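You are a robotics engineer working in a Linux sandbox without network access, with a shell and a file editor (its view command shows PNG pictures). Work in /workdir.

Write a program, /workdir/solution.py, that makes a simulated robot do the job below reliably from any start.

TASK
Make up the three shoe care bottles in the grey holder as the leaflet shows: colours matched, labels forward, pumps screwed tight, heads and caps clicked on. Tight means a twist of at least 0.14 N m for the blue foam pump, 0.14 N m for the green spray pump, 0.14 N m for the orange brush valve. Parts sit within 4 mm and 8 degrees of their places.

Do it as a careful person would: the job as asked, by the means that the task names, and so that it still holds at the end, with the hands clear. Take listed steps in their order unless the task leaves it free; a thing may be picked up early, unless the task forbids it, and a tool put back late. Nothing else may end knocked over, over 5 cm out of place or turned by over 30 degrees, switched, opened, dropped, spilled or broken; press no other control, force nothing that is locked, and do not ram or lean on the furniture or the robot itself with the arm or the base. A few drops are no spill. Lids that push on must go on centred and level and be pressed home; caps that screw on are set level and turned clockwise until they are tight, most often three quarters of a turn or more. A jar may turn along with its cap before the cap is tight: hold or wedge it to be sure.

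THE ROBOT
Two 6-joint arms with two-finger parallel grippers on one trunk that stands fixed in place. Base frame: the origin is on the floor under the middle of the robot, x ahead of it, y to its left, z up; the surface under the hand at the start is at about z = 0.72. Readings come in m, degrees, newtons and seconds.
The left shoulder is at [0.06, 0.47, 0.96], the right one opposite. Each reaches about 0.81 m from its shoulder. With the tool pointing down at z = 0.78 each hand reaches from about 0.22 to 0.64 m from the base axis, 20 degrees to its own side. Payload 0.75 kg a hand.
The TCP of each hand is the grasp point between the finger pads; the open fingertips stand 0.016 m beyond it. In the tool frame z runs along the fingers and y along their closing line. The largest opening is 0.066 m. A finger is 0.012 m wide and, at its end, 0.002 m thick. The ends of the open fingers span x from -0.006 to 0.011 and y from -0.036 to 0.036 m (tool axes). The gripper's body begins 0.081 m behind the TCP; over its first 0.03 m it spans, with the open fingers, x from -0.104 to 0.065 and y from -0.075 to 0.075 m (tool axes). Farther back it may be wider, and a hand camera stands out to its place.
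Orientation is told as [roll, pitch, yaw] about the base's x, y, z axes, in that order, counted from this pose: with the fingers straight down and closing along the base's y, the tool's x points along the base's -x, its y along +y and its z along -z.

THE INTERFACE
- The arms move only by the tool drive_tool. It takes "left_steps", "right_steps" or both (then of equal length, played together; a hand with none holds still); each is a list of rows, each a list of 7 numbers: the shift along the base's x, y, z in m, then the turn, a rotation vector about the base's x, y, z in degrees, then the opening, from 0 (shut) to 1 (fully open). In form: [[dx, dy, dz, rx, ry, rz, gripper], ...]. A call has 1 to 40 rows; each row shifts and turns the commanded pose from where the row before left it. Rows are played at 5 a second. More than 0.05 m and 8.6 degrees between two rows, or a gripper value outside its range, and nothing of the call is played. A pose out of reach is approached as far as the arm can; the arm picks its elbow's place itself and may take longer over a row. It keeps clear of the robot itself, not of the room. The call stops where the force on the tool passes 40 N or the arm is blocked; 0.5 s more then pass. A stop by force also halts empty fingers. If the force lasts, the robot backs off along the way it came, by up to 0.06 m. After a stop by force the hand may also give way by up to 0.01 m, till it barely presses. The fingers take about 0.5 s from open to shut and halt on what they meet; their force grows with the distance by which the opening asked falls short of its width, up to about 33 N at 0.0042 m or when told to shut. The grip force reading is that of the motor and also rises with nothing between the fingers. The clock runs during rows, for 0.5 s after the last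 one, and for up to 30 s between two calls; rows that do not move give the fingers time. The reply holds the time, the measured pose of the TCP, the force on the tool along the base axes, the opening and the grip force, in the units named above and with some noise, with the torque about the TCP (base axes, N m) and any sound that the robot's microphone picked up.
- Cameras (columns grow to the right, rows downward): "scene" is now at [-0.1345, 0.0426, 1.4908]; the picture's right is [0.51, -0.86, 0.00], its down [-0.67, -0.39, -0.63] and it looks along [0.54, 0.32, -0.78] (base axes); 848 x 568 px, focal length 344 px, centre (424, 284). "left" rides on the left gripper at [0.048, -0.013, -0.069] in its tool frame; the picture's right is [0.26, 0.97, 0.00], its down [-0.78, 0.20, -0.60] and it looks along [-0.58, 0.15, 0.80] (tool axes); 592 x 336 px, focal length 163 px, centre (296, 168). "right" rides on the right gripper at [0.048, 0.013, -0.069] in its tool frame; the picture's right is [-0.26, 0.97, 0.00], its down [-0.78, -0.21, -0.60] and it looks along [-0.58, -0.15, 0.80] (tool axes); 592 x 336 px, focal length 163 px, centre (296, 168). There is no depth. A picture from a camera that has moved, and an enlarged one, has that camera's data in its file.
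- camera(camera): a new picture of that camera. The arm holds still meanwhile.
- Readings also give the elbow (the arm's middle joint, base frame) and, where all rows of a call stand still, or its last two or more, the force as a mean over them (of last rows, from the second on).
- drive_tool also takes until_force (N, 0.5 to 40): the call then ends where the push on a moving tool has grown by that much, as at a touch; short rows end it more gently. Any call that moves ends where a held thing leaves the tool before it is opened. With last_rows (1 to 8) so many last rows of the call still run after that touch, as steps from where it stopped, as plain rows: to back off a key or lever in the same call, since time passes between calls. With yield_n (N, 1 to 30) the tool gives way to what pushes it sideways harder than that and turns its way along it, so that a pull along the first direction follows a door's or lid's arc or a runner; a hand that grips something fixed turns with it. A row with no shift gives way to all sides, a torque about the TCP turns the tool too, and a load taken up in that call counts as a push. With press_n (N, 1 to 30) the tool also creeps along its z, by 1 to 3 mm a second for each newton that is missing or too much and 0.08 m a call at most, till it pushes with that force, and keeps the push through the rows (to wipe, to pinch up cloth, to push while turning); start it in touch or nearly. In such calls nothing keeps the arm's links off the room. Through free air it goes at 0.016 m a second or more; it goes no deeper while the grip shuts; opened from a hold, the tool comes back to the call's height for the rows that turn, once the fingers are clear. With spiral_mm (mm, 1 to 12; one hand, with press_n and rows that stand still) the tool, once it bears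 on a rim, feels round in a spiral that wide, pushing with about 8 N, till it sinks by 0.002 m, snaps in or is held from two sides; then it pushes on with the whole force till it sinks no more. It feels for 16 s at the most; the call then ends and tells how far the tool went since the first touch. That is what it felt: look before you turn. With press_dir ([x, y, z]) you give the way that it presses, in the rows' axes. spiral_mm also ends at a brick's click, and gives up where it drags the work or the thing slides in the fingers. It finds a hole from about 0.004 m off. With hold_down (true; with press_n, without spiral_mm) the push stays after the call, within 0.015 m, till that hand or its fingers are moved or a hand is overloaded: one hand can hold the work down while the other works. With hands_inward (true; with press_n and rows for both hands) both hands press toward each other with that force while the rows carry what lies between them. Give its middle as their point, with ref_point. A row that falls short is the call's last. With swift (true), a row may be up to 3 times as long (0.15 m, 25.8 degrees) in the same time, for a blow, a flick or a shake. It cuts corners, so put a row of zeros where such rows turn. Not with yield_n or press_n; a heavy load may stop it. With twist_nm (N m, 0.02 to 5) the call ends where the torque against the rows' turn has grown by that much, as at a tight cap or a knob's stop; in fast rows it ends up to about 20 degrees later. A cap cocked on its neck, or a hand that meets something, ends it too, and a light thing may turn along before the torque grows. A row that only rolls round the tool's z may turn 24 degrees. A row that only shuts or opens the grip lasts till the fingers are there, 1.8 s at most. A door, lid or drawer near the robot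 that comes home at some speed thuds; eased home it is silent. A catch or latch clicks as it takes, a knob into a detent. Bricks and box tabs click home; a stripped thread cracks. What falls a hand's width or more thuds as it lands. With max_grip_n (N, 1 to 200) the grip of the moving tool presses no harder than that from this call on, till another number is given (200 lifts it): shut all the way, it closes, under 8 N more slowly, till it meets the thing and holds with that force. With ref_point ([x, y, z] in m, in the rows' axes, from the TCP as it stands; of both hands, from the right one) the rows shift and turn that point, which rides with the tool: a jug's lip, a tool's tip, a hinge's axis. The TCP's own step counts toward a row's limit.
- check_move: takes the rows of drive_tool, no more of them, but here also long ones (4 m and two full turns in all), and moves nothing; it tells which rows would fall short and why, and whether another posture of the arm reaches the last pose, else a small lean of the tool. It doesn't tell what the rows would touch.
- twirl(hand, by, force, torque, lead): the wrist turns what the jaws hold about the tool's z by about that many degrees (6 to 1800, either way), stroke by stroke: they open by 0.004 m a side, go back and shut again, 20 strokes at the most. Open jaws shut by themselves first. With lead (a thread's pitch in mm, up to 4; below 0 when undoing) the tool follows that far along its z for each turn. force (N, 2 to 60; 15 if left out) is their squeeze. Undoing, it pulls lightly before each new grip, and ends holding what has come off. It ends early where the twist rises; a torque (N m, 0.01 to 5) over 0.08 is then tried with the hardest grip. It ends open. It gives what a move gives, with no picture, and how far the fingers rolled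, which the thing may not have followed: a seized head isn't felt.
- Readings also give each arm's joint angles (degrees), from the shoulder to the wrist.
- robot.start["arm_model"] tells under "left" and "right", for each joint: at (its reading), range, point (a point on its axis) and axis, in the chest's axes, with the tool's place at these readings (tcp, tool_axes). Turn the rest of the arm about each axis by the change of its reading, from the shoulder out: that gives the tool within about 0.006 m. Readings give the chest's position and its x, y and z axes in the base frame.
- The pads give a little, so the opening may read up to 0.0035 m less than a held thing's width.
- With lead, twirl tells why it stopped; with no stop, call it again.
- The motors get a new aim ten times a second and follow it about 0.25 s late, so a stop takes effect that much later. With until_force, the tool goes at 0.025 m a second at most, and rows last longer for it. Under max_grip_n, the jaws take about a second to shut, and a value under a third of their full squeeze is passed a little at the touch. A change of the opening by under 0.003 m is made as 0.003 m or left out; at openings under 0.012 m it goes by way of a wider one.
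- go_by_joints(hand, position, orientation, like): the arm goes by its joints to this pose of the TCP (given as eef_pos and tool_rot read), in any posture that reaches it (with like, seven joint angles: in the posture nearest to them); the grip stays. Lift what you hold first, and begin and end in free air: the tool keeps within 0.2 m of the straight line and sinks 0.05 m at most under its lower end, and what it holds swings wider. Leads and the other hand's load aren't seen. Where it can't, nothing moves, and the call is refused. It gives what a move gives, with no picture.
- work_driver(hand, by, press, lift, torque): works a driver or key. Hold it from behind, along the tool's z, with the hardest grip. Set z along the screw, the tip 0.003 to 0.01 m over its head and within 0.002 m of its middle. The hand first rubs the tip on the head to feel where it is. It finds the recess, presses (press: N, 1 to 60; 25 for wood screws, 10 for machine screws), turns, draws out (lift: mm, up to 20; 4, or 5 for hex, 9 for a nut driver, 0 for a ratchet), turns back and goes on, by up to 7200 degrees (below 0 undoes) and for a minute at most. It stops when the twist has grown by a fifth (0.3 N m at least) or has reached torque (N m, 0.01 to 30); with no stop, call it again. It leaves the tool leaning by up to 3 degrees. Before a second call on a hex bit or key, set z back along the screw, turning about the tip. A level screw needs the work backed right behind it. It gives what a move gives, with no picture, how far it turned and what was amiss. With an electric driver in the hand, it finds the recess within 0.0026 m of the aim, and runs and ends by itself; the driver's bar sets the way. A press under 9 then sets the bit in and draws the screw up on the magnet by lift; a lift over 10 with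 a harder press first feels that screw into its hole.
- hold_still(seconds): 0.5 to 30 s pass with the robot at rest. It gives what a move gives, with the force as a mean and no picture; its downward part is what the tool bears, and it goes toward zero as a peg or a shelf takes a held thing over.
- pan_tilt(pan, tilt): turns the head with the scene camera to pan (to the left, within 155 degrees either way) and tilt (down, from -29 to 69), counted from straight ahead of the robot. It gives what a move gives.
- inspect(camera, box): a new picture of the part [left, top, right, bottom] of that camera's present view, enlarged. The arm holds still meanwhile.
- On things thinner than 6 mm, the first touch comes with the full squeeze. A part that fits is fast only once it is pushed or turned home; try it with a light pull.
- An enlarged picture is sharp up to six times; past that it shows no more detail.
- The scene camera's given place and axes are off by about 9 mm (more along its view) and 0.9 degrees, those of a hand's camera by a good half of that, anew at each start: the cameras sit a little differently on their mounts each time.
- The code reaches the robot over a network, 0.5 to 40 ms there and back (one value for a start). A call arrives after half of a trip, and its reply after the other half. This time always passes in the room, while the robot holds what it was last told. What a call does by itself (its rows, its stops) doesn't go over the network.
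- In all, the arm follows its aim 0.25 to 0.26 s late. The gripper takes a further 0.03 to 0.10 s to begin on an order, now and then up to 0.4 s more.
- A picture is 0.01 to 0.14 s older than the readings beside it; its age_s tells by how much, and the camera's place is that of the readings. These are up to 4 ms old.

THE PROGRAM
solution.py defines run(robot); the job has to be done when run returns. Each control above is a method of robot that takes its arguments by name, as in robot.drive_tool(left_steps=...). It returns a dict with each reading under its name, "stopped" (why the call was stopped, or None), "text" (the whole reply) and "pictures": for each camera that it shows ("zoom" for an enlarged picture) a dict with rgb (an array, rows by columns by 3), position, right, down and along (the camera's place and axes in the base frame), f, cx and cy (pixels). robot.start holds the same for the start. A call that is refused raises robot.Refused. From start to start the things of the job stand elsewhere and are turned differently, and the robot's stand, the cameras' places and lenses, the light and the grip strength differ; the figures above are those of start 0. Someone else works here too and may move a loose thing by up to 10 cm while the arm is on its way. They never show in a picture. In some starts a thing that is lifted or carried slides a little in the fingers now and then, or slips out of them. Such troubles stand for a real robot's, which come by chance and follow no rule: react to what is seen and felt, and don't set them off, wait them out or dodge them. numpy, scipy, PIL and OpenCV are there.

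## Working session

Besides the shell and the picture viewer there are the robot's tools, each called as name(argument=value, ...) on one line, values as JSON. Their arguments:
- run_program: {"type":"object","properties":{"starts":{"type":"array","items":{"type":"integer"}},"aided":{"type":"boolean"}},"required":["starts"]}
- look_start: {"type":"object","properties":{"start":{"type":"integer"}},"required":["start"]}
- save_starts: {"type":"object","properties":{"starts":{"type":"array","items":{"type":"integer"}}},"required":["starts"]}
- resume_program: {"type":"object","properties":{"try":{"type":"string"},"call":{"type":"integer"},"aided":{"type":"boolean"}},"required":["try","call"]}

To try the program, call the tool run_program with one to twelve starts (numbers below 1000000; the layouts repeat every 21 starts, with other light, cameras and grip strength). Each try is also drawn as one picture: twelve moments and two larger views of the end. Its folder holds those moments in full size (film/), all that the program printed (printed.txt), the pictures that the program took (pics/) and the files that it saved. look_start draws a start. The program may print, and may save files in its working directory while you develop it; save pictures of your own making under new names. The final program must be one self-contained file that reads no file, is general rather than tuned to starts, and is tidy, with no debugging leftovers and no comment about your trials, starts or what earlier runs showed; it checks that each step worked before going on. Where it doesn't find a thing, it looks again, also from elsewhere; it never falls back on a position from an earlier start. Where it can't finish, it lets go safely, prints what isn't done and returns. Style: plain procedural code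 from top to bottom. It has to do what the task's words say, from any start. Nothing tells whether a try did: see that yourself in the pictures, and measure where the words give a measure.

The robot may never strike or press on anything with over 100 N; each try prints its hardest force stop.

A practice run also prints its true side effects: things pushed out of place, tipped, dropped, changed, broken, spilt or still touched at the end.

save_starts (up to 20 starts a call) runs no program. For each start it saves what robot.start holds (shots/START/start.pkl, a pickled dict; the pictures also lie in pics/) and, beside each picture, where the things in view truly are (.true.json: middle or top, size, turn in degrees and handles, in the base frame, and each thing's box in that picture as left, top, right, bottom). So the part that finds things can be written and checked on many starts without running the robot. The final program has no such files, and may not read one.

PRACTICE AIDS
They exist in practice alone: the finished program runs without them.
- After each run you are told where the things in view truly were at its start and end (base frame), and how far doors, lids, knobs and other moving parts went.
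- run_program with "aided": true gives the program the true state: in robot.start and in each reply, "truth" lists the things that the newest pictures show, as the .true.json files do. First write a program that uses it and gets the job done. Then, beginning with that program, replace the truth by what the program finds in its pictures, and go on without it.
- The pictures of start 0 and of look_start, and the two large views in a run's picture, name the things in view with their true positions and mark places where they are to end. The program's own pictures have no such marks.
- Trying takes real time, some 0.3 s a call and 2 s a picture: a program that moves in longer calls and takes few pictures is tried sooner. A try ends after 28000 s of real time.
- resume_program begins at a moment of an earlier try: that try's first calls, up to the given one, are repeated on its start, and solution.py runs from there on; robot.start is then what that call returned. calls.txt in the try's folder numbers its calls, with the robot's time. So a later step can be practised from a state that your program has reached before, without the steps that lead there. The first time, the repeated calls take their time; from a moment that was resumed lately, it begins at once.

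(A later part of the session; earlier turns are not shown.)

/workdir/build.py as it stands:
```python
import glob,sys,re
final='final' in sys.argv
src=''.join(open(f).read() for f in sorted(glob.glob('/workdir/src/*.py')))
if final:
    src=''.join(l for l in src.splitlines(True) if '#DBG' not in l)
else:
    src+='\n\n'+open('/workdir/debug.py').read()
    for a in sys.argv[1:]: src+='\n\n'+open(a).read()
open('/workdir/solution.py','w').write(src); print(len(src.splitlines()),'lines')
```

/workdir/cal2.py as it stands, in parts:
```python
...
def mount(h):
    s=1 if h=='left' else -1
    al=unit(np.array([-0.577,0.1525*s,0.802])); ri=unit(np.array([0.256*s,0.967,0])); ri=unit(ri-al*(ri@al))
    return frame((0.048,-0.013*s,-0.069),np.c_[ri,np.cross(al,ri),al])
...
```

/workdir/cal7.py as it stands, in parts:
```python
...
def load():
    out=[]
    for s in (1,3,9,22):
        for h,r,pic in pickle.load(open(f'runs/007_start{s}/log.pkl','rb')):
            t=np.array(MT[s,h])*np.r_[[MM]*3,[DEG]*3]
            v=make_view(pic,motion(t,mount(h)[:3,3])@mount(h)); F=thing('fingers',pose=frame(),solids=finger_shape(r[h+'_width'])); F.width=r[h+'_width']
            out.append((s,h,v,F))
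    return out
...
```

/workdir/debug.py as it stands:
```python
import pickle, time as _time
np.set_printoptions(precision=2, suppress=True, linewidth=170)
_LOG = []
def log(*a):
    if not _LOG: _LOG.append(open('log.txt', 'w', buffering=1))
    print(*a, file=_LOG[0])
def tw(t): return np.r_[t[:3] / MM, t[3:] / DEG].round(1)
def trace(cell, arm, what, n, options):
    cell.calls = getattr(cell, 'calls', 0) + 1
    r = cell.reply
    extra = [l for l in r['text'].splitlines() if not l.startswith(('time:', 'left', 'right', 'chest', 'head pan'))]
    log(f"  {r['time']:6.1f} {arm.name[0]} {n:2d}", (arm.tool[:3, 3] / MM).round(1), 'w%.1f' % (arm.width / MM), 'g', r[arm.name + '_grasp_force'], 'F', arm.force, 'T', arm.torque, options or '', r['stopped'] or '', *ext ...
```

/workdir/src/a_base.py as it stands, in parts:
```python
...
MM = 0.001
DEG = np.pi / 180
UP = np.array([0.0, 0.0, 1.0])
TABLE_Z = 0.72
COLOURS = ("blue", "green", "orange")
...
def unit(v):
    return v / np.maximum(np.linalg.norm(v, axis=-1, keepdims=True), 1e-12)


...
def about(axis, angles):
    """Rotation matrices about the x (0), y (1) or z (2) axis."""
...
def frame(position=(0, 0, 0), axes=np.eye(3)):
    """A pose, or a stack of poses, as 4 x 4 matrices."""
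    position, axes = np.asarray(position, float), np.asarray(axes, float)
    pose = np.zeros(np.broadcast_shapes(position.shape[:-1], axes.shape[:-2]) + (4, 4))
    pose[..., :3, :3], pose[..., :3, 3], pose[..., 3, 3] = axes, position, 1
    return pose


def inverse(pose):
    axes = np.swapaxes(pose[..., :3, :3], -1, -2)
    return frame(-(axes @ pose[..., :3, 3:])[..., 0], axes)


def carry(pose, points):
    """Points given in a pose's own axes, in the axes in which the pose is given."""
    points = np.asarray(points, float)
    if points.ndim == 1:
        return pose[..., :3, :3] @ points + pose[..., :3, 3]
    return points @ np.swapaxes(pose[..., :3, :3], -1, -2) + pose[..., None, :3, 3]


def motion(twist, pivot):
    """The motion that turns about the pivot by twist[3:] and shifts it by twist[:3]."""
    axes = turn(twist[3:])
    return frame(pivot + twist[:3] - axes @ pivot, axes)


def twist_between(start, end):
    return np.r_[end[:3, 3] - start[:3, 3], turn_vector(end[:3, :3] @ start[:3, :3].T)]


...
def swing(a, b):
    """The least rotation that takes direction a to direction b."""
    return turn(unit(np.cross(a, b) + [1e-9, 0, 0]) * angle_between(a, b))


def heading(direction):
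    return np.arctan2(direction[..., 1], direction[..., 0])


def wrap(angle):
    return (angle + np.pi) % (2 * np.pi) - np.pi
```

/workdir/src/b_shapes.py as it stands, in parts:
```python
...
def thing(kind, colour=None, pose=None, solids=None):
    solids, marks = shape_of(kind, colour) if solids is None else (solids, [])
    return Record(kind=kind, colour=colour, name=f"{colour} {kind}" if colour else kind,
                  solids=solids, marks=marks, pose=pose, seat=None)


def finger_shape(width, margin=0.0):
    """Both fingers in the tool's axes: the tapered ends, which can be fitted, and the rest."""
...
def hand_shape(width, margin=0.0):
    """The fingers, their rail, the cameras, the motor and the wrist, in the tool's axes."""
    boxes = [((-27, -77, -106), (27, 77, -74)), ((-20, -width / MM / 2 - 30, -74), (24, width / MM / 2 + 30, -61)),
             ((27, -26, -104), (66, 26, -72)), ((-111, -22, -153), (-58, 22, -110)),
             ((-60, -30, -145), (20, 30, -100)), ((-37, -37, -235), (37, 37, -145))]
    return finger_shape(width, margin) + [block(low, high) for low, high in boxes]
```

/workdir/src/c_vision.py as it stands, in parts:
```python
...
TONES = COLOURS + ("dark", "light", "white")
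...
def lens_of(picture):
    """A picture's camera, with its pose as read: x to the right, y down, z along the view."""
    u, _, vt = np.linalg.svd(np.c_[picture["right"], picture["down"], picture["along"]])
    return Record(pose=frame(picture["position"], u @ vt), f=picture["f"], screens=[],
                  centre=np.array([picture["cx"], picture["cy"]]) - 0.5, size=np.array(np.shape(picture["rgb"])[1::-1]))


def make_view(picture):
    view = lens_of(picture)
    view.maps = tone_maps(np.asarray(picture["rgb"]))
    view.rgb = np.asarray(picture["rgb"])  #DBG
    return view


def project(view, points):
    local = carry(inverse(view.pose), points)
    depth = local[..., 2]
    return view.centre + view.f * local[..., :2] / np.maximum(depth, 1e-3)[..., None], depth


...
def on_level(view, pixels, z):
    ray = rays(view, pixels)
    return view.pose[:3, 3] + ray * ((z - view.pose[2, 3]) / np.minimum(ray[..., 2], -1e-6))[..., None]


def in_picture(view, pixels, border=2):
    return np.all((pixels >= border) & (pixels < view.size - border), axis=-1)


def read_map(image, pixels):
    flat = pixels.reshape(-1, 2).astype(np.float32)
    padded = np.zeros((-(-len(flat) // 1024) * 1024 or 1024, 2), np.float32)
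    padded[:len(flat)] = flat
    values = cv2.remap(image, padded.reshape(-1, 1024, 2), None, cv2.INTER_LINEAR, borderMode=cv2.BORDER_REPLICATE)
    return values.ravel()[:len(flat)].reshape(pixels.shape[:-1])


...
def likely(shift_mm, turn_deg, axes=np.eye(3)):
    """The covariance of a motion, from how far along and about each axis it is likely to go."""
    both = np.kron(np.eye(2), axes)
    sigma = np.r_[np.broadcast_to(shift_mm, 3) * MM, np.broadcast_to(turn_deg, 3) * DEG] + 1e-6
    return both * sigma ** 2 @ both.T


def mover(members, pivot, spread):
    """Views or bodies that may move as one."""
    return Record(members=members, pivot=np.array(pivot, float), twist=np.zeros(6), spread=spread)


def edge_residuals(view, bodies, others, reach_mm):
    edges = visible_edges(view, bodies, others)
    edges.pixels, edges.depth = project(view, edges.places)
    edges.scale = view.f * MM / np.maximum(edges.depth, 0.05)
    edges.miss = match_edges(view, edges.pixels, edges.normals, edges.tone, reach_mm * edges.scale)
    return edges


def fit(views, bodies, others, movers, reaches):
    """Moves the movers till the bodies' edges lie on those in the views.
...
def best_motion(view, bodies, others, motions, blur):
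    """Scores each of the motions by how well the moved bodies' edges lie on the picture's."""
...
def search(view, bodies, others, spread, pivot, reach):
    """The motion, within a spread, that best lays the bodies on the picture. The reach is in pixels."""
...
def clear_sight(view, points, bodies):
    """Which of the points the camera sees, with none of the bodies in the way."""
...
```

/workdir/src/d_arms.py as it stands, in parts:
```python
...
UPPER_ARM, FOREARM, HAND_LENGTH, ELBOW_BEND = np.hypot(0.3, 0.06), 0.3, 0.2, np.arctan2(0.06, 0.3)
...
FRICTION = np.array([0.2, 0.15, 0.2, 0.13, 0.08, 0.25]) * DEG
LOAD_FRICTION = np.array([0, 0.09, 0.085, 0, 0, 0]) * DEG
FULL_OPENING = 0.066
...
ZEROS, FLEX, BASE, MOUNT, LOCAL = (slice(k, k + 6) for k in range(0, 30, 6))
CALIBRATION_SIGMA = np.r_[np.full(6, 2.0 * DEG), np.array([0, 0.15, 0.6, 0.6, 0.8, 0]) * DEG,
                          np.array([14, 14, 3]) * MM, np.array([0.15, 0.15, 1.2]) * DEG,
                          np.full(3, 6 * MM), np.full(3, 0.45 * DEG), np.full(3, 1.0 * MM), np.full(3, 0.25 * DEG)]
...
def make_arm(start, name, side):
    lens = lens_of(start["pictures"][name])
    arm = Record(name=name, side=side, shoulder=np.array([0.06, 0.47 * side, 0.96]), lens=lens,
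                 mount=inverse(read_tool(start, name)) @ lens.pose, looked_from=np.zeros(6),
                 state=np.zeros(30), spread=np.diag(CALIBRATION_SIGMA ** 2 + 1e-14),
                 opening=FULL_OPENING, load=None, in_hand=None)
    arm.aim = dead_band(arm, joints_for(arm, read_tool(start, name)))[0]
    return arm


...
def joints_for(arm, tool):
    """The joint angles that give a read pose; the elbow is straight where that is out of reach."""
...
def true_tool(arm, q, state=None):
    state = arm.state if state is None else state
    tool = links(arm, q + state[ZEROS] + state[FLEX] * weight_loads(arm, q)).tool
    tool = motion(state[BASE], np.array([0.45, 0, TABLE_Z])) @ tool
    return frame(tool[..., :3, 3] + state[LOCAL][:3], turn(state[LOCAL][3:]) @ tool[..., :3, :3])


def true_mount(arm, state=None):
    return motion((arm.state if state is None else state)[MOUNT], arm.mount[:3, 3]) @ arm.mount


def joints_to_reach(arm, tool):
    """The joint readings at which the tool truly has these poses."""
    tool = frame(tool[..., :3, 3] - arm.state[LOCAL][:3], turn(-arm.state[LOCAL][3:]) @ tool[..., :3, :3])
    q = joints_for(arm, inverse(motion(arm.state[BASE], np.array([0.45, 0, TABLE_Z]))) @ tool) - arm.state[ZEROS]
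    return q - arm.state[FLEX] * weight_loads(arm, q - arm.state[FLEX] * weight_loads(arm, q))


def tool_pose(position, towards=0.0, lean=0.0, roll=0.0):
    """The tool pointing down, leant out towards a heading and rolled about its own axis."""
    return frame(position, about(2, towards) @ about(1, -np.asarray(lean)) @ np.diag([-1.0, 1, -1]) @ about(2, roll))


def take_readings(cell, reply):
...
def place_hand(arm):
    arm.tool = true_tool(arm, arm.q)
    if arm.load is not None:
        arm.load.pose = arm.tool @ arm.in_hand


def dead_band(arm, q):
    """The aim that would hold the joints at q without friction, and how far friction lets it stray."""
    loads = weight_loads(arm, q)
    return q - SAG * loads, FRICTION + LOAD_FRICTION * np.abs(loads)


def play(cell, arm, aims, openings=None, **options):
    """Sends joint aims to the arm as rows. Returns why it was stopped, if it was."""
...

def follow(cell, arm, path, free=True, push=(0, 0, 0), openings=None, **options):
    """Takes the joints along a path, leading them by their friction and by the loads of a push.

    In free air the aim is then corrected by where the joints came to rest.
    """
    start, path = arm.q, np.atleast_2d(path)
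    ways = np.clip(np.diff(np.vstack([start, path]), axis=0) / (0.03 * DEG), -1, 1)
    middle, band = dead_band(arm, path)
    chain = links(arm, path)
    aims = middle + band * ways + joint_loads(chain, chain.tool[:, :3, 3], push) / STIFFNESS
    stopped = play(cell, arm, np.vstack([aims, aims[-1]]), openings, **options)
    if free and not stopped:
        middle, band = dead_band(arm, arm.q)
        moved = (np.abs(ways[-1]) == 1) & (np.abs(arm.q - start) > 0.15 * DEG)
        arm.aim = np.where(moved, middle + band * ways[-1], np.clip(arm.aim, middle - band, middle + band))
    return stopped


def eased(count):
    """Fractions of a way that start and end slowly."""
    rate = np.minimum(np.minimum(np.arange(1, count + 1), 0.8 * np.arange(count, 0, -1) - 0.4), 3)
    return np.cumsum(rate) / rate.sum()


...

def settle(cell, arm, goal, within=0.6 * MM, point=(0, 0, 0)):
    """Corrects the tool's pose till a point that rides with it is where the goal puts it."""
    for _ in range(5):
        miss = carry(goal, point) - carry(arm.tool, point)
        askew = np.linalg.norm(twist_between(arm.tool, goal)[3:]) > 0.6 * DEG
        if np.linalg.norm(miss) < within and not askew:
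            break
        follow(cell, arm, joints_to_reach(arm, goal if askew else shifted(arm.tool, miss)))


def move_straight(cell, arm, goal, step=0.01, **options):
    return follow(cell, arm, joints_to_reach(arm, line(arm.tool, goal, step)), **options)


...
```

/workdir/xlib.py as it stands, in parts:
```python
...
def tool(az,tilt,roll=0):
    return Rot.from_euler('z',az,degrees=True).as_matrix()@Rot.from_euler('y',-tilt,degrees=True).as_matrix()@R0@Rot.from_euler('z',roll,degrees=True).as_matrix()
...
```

```bash
cd /workdir
python3 - <<'E'
s=open('/workdir/src/d_arms.py').read()
a=s.index('def follow('); b=s.index('def eased(')
s=s[:a]+'''def follow(cell, arm, path, **options):
    """Takes the joints along a path through free air, leading each by its friction.

    The aim then goes to the middle of the friction's band, where the joints do not creep.
    """
    start, path = arm.q, np.atleast_2d(path)
    ways = np.clip(np.diff(np.vstack([start, path]), axis=0) / (0.03 * DEG), -1, 1)
    middle, band = dead_band(arm, path)
    aims = middle + band * ways
    stopped = play(cell, arm, np.vstack([aims, aims[-1], aims[-1], middle[-1]]), **options)
    if not stopped:
        moved = (np.abs(ways[-1]) == 1) & (np.abs(arm.q - start) > 0.15 * DEG)
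        overshoot = np.where(moved, arm.q - path[-1], 0)
        arm.aim = arm.aim + overshoot
        arm.friction -= 0.1 * np.clip(overshoot * ways[-1], -0.3 * DEG, 0.3 * DEG) * (ways[-1] * arm.ways < 0)
        arm.ways = np.where(moved, ways[-1], arm.ways)
    return stopped


'''+s[b:]
a=s.index('def settle('); b=s.index('def move_straight(')
s=s[:a]+'''def settle(cell, arm, goal, point=(0, 0, 0), within=0.35 * MM):
    """Corrects the tool till a point that rides with it is plumb over where the goal puts it.

    The last millimetres are left to the wrist, which moves in finer steps than the arm.
    """
    for _ in range(6):
        miss = carry(goal, point) - carry(arm.tool, point)
        wrist = carry(arm.tool, (0, 0, -HAND_LENGTH))
        lever = carry(arm.tool, point) - wrist
        swept = miss - UP * np.clip(miss @ lever / min(lever[2], -0.02), -1.5 * MM, 1.5 * MM)
        if (abs(miss[2]) > 2 * MM or abs(swept @ unit(lever) - miss[2] * unit(lever)[2]) > 2.5 * MM
                or np.linalg.norm(twist_between(arm.tool, goal)[3:]) > 1.3 * DEG or np.linalg.norm(miss) > 3.5 * MM):
            follow(cell, arm, joints_to_reach(arm, goal))
        elif np.linalg.norm(miss[:2]) > within:
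            path = joints_to_reach(arm, motion(np.r_[0, 0, 0, np.cross(lever, swept) / (lever @ lever)], wrist) @ arm.tool)
            follow(cell, arm, np.r_[arm.q[:3], path[3:]])
        else:
            break


'''+s[b:]
s=s.replace("FRICTION + LOAD_FRICTION * np.abs(loads)","np.maximum(arm.friction + LOAD_FRICTION * np.abs(loads), 0.03 * DEG)")
s=s.replace("opening=FULL_OPENING, load=None, in_hand=None)","friction=FRICTION.copy(), ways=np.zeros(6), opening=FULL_OPENING, load=None, in_hand=None)")
open('/workdir/src/d_arms.py','w').write(s)
E
cat > src/e_look.py <<'E'


# ---------------------------------------------------------------- looking

def hand_body(arm):
    return thing("hand", pose=arm.tool, solids=hand_shape(arm.width, 1.5))


def placed(cell):
    """Everything whose place is known."""
    return [body for body in [cell.holder, cell.rack, *cell.parts] if body.pose is not None]


def corners(centre, half):
    return centre + np.array(list(itertools.product((-1, 1), repeat=3))) * half


def take_view(cell, arm=None, points=None):
    """A picture from a hand's camera or the scene camera, enlarged round the points if any are given."""
    name = arm.name if arm else "scene"
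    lens = arm.lens if arm else cell.lens
    lens.pose = arm.tool @ true_mount(arm) if arm else lens.pose
    if points is None:
        picture = cell.robot.camera(camera=name)["pictures"][name]
    else:
        pixels = np.clip(project(lens, points)[0], 0, lens.size)
        half = np.clip((np.ptp(pixels, axis=0) / lens.size).max(), 1 / 6, 0.98) * lens.size / 2
        centre = np.clip((pixels.max(0) + pixels.min(0)) / 2, half, lens.size - half)
        picture = cell.robot.inspect(camera=name, box=[int(v) for v in np.r_[centre - half, centre + half]])["pictures"]["zoom"]
    return view_from(cell, arm, picture)


def view_from(cell, arm, picture):
    view = make_view(picture)
    view.arm = arm
    if arm:
        arm.q = joints_for(arm, view.pose @ inverse(arm.mount))
        place_hand(arm)
        view.pose = arm.tool @ true_mount(arm)
    else:
        view.pose = cell.lens.pose
    view.screens = [hand_body(each) for each in cell.arms]
    return view


def camera_rates(arm):
    """How the hand's camera moves with each figure of the calibration."""
    poses = [true_tool(arm, arm.q, state) @ true_mount(arm, state) for state in arm.state + 1e-5 * np.eye(31, 30)]
    return np.array([twist_between(poses[-1], pose) for pose in poses[:-1]]).T / 1e-5


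def forget_local(arm):
    """The calibration's local rest holds only near the posture in which it was measured."""
    keep = np.ones(30)
    keep[LOCAL] = np.exp(-np.abs(arm.q - arm.looked_from).max() / (25 * DEG) - 0.03)
    arm.spread = arm.spread * np.outer(keep, keep) + np.diag((1 - keep ** 2) * CALIBRATION_SIGMA ** 2)
    arm.looked_from = arm.q


def learn(arm, rates, camera):
    """Takes a fitted camera pose into the arm's calibration."""
    gain = arm.spread @ rates.T @ np.linalg.inv(camera.spread)
    arm.state = arm.state + gain @ camera.twist
    arm.spread = arm.spread - gain @ (camera.spread - camera.remains) @ gain.T


def upright(body):
    return abs(body.pose[2, 2]) > 0.99


def standing(body):
    return upright(body) and abs(carry(body.pose, hull_points(body))[:, 2].min() - TABLE_Z) < 2 * MM


def hull_points(body):
    return np.vstack([piece.points for piece in body.solids])


def core(body):
    """The middle of a part's coloured body."""
    return carry(body.pose, body.solids[0].middle)


def slack(cell, body, scale=1.0):
    """How far a thing may be from where it is thought to be."""
    for arm in cell.arms:
        if body is arm.load:
            return likely(np.array([2, 0.8, 2]) * scale, np.array([1.5, 4, 1.5]) * scale, arm.tool[:3, :3])
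    if body is cell.holder:
        return likely(0, 0)
    if body is cell.rack:
        return likely((0.3, 0.3, 0), (0, 0, 0.15))
    if standing(body):
        return likely((scale, scale, 0.1), (0.1, 0.1, 2 * scale))
    return likely(scale, 1.2 * scale)


def refine(cell, views, focus=(), scale=3.0):
    """Fits the cameras and the known things to views of one moment. Things in focus may be far off.

    Returns the things that should show and do not; None if the views as a whole do not fit.
    """
    arm = next((view.arm for view in views if view.arm), None)
    hand_views, scene_views = [v for v in views if v.arm], [v for v in views if not v.arm]
    bodies = [b for b in placed(cell) if any(in_picture(v, project(v, carry(b.pose, hull_points(b)))[0]).any() for v in views)]
    before = [(member, member.pose) for member in views + bodies + [s for v in views for s in v.screens]]
    if arm:
        forget_local(arm)
        rates = camera_rates(arm)
    missing = []
    for _ in range(2):
        shown = [b for b in bodies if all(b is not m for m in missing)]
        scales = [scale if any(b is f for f in focus) else 1.0 for b in shown]
        movers = [mover([b], core(b), slack(cell, b, s)) for b, s in zip(shown, scales)]
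        head = mover(scene_views, cell.lens.pose[:3, 3], cell.lens_spread + likely(0.15, 0.008))
        reach = 2.0 * max(scales, default=1.0)
        if arm:
            riders = [v.screens[cell.arms.index(arm)] for v in views] + [b for b in shown if b is arm.load]
            camera = mover(hand_views + riders, hand_views[0].pose[:3, 3], rates @ arm.spread @ rates.T + likely(0.05, 0.02))
            movers.append(camera)
            if np.sqrt(np.trace(camera.spread[:3, :3]) + 0.06 * np.trace(camera.spread[3:, 3:])) > 5 * MM:
                fixed = [b for b in shown if b is not arm.load]
                camera.twist = -search(hand_views[0], fixed, [], camera.spread, camera.pivot, 4.0)
                reach = max(reach, 10)
        result = fit(views, shown, [], movers + [head], [r for r in (14, 9, 6, 4) if r < 1.5 * reach] + [2.5, 1.5, 1.0])
        lost = [b for b, n, share in zip(shown, result.expected, result.share) if n > 25 and share < 0.3 and b.colour]
        sound = result.agreed.sum() > max(40, 0.45 * result.expected.sum())
        note_fit(cell, views, shown, result, arm and camera, head, movers)  #DBG
        if not lost or missing:
            break
        missing = lost
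        for member, pose in before:
            member.pose = pose
    if not sound:
        for member, pose in before:
            member.pose = pose
        return None
    for body, mv, agreed in zip(shown, movers, result.agreed):
        body.remains, body.agreed = mv.remains, agreed
    cell.lens.pose, cell.lens_spread = motion(head.twist, head.pivot) @ cell.lens.pose, head.remains
    if arm:
        learn(arm, rates, camera)
        if arm.load is not None:
            arm.in_hand = inverse(true_tool(arm, arm.q)) @ arm.load.pose
        place_hand(arm)
    return missing + lost if missing is not lost else missing


def calibrate_mount(arm, view):
    """Finds from the fingertips in a view where the camera sits on its hand."""
    fingers = thing("fingers", pose=frame(), solids=finger_shape(arm.width))
    lens = Record(**{**vars(view), "pose": arm.mount, "screens": []})
    camera = mover([lens], arm.mount[:3, 3], np.diag(CALIBRATION_SIGMA[MOUNT] ** 2))
    camera.twist = -search(lens, [fingers], [], camera.spread, camera.pivot, 9.0)
    if fit([lens], [fingers], [], [camera], (4, 3, 2, 1.5, 1.0, 0.7)).share[0] < 0.65:
        return False
    camera.remains = camera.remains + likely(0.3, 0)
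    learn(arm, np.eye(30)[MOUNT], camera)
    return True


# ---------------------------------------------------------------- finding things

def unexplained(view, colour, pale, bodies):
    """Pixels, a few millimetres apart, in patches of the colour that no known thing accounts for."""
    strength = view.maps[TONES.index(colour)]
    mask = ((strength > 0.11) & (strength < 0.36) if pale else strength > 0.27).astype(np.uint8)
    scale = view.f * MM / np.linalg.norm(on_level(view, view.centre, TABLE_Z) - view.pose[:3, 3])
    known = np.zeros_like(mask)
    for body in bodies:
        for piece in body.solids + body.marks:
            pixels, depth = project(view, carry(body.pose, piece.points))
            if piece.tone == colour and depth.min() > 0.01:
                cv2.fillConvexPoly(known, cv2.convexHull(np.clip(pixels, -5000, 5000).round().astype(np.int32)), 1)
    disc = cv2.getStructuringElement(cv2.MORPH_ELLIPSE, (int(np.clip(5 * scale, 3, 25)) | 1,) * 2)
    mask = cv2.morphologyEx(mask & ~cv2.dilate(known, disc), cv2.MORPH_OPEN, disc)
    step = int(np.clip(2.2 * scale, 1, 12))
    rows, columns = np.nonzero(cv2.dilate(mask, disc)[::step, ::step])
    return np.c_[columns, rows] * float(step), max(1.3, 1.8 * scale)


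def resting_axes(kind, fallen):
    """The ways in which a thing of this kind may stand or lie."""
    def lying(headings, tilts):
        return [about(2, h * DEG) @ about(1, t * DEG) for h in headings for t in tilts]
    if kind == "holder":
        return list(about(2, np.arange(-12, 13, 4) * DEG))
    if kind == "bottle":
        return list(about(2, np.arange(0, 90, 9) * DEG))
    if kind == "pump":
        return lying(range(0, 360, 12), (88, 60, 115)) + [np.eye(3)]
    return [np.eye(3)] + lying(range(0, 180, 15), (90,) if fallen else ())


def guesses(view, body, centre, colour, bodies, fallen):
    """The best few poses that put a point of the body on a patch of the colour, resting on the table."""
    pixels, blur = unexplained(view, colour, body.kind == "cap", bodies)
    found = []
    for axes in resting_axes(body.kind, fallen):
        height = ((centre - hull_points(body)) @ axes[2]).max()
        spots = on_level(view, pixels, TABLE_Z + height)
        spots = spots[(spots[:, 0] > 0.15) & (spots[:, 0] < 0.78) & (np.abs(spots[:, 1]) < 0.75)]
        patches = np.unique(np.floor(spots[:, :2] / 0.09), axis=0, return_inverse=True)[1].ravel()
        for patch in np.unique(patches):
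            near = spots[patches == patch]
            body.pose = frame(near.mean(0) - axes @ centre, axes)
            scores = best_motion(view, [body], [], frame(near - near.mean(0)), blur)
            found.append((scores.max(), near[scores.argmax()], axes))
    best = []
    for _, spot, axes in sorted(found, key=lambda guess: -guess[0]):
        alike = [a for s, a in best if np.linalg.norm(s - spot) < 0.015]
        if len(best) < 5 and len(alike) < 3 and all(a[:, 2] @ axes[:, 2] < 0.9 for a in alike):
            best.append((spot, axes))
    body.pose = None
    return [frame(spot - axes @ centre, axes) for spot, axes in best]


def find(cell, part, views, fallen=False):
    """Looks for a part in the views, and gives it the pose that fits them all best."""
    part.pose = None
    others, best, best_merit = placed(cell), None, 0
    for view in views:
        for part.pose in guesses(view, part, part.solids[0].middle, part.colour, others, fallen):
            spread = slack(cell, part, 5)
            if part.kind == "pump":
                ray = unit(core(part) - view.pose[:3, 3])
                spread = likely((4, 4, 15), 12, swing(UP, ray))
            own = fit([view], [part], others, [mover([part], core(part), spread)], (6, 4, 3, 2, 1.2))
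            if own.share[0] > 0.5:
                result = fit(views, [part], others, [mover([part], core(part), slack(cell, part, 4))], (9, 6, 4, 2.5, 1.5, 1.0))
                merit = 2 * result.agreed[0] - result.expected[0] - 15
                note_guess(cell, part, own, result, views.index(view))  #DBG
                if merit > best_merit:
                    best, best_merit, share = part.pose, merit, result.share[0]
        if best is not None and share > 0.7 and best_merit > 60:
            break
    part.pose = best
    return best is not None


def find_holder(cell, view):
    """Finds the holder by its labels, and the rack beside it."""
    holder, rack, scores = cell.holder, cell.rack, []
    for holder.pose in guesses(view, holder, holder.marks[2].points.mean(0), "green", [], False):
        result = fit([view], [holder], [], [mover([holder], core(holder), likely(6, (1, 1, 3)))], (8, 6, 4, 3))
        scores.append((result.share[0], holder.pose))
    share, pose = max(scores, key=lambda score: score[0], default=(0, None))
    holder.pose = None
    if share > 0.4:
        holder.pose = frame(on_level(view, project(view, pose[:3, 3])[0], TABLE_Z), about(2, heading(pose[:3, 0])))
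        rack.pose = holder.pose @ frame((-0.073, -0.225, 0))
        rack.pose = motion(search(view, [rack], [], likely((12, 12, 0), (0, 0, 2)), core(rack), 2.5), core(rack)) @ rack.pose
    return holder.pose is not None


def calibrate_scene(cell, views):
    """Fits the scene camera to the holder and the rack, which stand flat on the table."""
    head = mover(views, cell.lens.pose[:3, 3], likely(12, 1.0))
    flat = [mover([body], core(body), likely((8, 8, 0), (0, 0, 2))) for body in (cell.holder, cell.rack)]
    result = fit(views, [cell.holder, cell.rack], [], flat + [head], (8, 6, 4, 3, 2, 1.5, 1.0))
    cell.lens.pose, cell.lens_spread = views[0].pose, likely(2.0, 0.2)
    return result.share[0] > 0.5


def label_evidence(bottle, view, bodies):
    """For each face of a bottle, how many points of a label's white bands are in sight, and how many are white."""
    grid = np.array([(-21.3, y, z) for y in np.linspace(-12, 12, 5) for z in (14, 20, 26, 32, 67, 71, 74)]) * MM
    counts = np.zeros((4, 2))
    for face in range(4):
        pose = bottle.pose @ frame(axes=about(2, face * np.pi / 2))
        points = carry(pose, grid)
        sights = view.pose[:3, 3] - points
        slant = unit(sights) @ -pose[:3, 0]
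        width = slant * 42 * MM * view.f / np.linalg.norm(sights, axis=1)
        seen = clear_sight(view, points, bodies) & (slant > 0.2) & (width > 10)
        strength = read_map(view.maps[TONES.index(bottle.colour)], project(view, points[seen])[0])
        white = read_map(view.maps[TONES.index("white")], project(view, points[seen])[0])
        counts[face] = seen.sum(), np.sum((strength < 0.16) & (white > 0.55))
    return counts
E
cat >> debug.py <<'E'
def overlay(view, bodies, others=[], k=1, reach=1.5):
    im = cv2.resize(view.rgb, None, fx=k, fy=k, interpolation=cv2.INTER_CUBIC)[..., ::-1].copy()
    e = edge_residuals(view, bodies, others, reach)
    for p, m, s in zip(e.pixels, e.miss, e.scale):
        col = (255, 0, 255) if np.isnan(m) else (0, 255, 255) if abs(m) < max(1.2, .6 * s) else (0, 0, 255)
        x, y = np.round((p + .5) * k - .5).astype(int); im[max(y, 0):y + 2, max(x, 0):x + 2] = col
    return im
def grid(ims, cols, path='/workdir/v/a.png'):
    h = max(i.shape[0] for i in ims); w = max(i.shape[1] for i in ims); o = []
    for i in ims:
        c = np.zeros((h, w, 3), 'uint8'); c[:i.shape[0], :i.shape[1]] = i; o.append(c)
    while len(o) % cols: o.append(np.zeros_like(o[0]))
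    cv2.imwrite(path, np.vstack([np.hstack(o[i:i + cols]) for i in range(0, len(o), cols)]))
def short(b): return (b.colour[0] if b.colour else '') + b.kind[0].upper() + ('o' if b.kind == 'holder' else '')
def note_fit(cell, views, shown, result, camera, head, movers):
    cell.fits = getattr(cell, 'fits', 0) + 1
    big = [f"{short(b)}{tw(m.twist)}" for b, m in zip(shown, movers) if np.abs(tw(m.twist)).max() > 0.9]
    log(f"FIT {cell.fits} cam", tw(camera.twist) if camera else None, 'sd', tw(np.sqrt(np.diag(camera.remains))) if camera else None, 'head', tw(head.twist), ' '.join(f"{short(b)}:{int(a)}/{int(n)}" for b, a, n in zip(shown, result.agreed, result.expected) if n > 0), *big)
    if getattr(cell, 'draw', True): grid([overlay(v, shown) for v in views], 2 if len(views) < 5 else 3, f'fit{cell.fits:03d}.jpg')
def note_guess(cell, part, own, result, k):
    log('  guess', part.name, 'view', k, (core(part) / MM).round(0), part.pose[:3, 2], 'own %.2f' % own.share[0], 'all %d/%d' % (result.agreed[0], result.expected[0]))
E
cat > dev.py <<'E'
import glob,pickle,sys,time,json,os
exec(''.join(open(f).read() for f in sorted(glob.glob('/workdir/src/*.py')))+'\n'+open('/workdir/debug.py').read())
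def truth_things(truth):
    out={}
    for t in truth:
        n=t['name']; c=[k for k in COLOURS if k in n]
        if not c: continue
        kind='bottle' if 'bottle' in n else 'cap' if 'cap' in n else 'head' if ('head' in n or 'button' in n) else 'pump' if ('pump' in n or 'valve' in n) else None
        if kind is None or 'size' not in t: continue
        if kind=='bottle' and t['size'][2]>0.11: continue
        b=thing(kind,c[0]); b.truth=t
        b.pose=frame(np.array(t['centre'])-UP*t['size'][2]/2,about(2,(t['yaw']+90)*DEG))
        out[b.name]=b
    return out
E
cat > t1.py <<'E'
from dev import *
os.chdir('/workdir/v')
run_=sys.argv[1]
start,truth,L=pickle.load(open(f'/workdir/runs/{run_}/log.pkl','rb'))
cell=Record(arms=[make_arm(start,'left',1),make_arm(start,'right',-1)],holder=thing('holder'),rack=thing('rack'),parts=[thing(k,c) for k in ('bottle','cap','pump','head') for c in COLOURS])
take_readings(cell,start)
for a in cell.arms: a.q=joints_for(a,tool_pose((0.28,0.5*a.side,1.03))); place_hand(a)
cell.lens=lens_of(L[0][2]); p0=cell.lens.pose; t=time.time()
v=view_from(cell,None,L[0][2]); print(find_holder(cell,v),cell.holder.pose[:3,3],time.time()-t)
views=[view_from(cell,None,l[2]) for l in L[1:7]]
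print(calibrate_scene(cell,views),cell.holder.pose[:3,3],(inverse(cell.holder.pose)@cell.rack.pose)[:3,3]*1000,tw(twist_between(p0,cell.lens.pose)),time.time()-t)
T=truth_things(truth)
for p in cell.parts:
    t=time.time(); ok=find(cell,p,views); tr=T.get(p.name)
    print(p.name,ok,'%.1fs'%(time.time()-t),ok and tr and (carry(p.pose,(hull_points(p).max(0)+hull_points(p).min(0))/2)-tr.truth['centre'])*1000)
print(refine(cell,views))
for k in range(7,len(L),2):
    arm=cell.arms[L[k][0]=='right']; take_readings(cell,L[k][1]); t=time.time()
    if not arm.state.any(): print('mount',calibrate_mount(arm,view_from(cell,arm,L[k+1][2])),tw(arm.state[MOUNT]))
    vs=[view_from(cell,arm,L[k+j][2]) for j in (0,1)]
    r=refine(cell,vs); print(arm.name,r and [b.name for b in r],(arm.state[ZEROS]/DEG).round(1),tw(arm.state[BASE]),tw(arm.state[MOUNT]),'%.1fs'%(time.time()-t))
    for b in cell.parts[:3]: print('   ',b.name,label_evidence(b,vs[0],placed(cell)).astype(int).tolist(), round(wrap(heading(T[b.name].pose[:3,0])-heading(b.pose[:3,0]))/(np.pi/2))%4)
E
python3 t1.py 008_start1; cut -c1-220 v/log.txt
```

```text
True [ 0.45 -0.04  0.72] 0.5402276515960693
True [ 0.46 -0.04  0.72] [ -72.69 -225.3     0.  ] [-3.8 -5.2 -1.4  0.6 -0.4 -0.1] 0.8676512241363525Traceback (most recent call last):
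  File "/workdir/t1.py", line 14, in <module>
    t=time.time(); ok=find(cell,p,views); tr=T.get(p.name)
                      ~~~~^^^^^^^^^^^^^^
  File "<string>", line 927, in find
ValueError: The truth value of an array with more than one element is ambiguous. Use a.any() or a.all()
cut: v/log.txt: No such file or directory
```

```bash
cd /workdir && ls && wc -l src/*.py debug.py dev.py t1.py build.py
```

```text
__pycache__
build.py
cal1.py
cal2.py
cal3.py
cal4.pkl
cal5.py
cal6.py
cal7.py
cal8.py
debug.py
dev.py
dimfit.py
exp1.py
exp2.py
fr1.py
fr2.py
fr3.py
fr4.py
mont.py
ortho.py
pics
runs
shots
solution.py
src
start0
summ.py
t1.py
v
xlib.py
   94 src/a_base.py
  110 src/b_shapes.py
  284 src/c_vision.py
  207 src/d_arms.py
  279 src/e_look.py
   33 debug.py
   14 dev.py
   22 t1.py
    9 build.py
 1052 total
```

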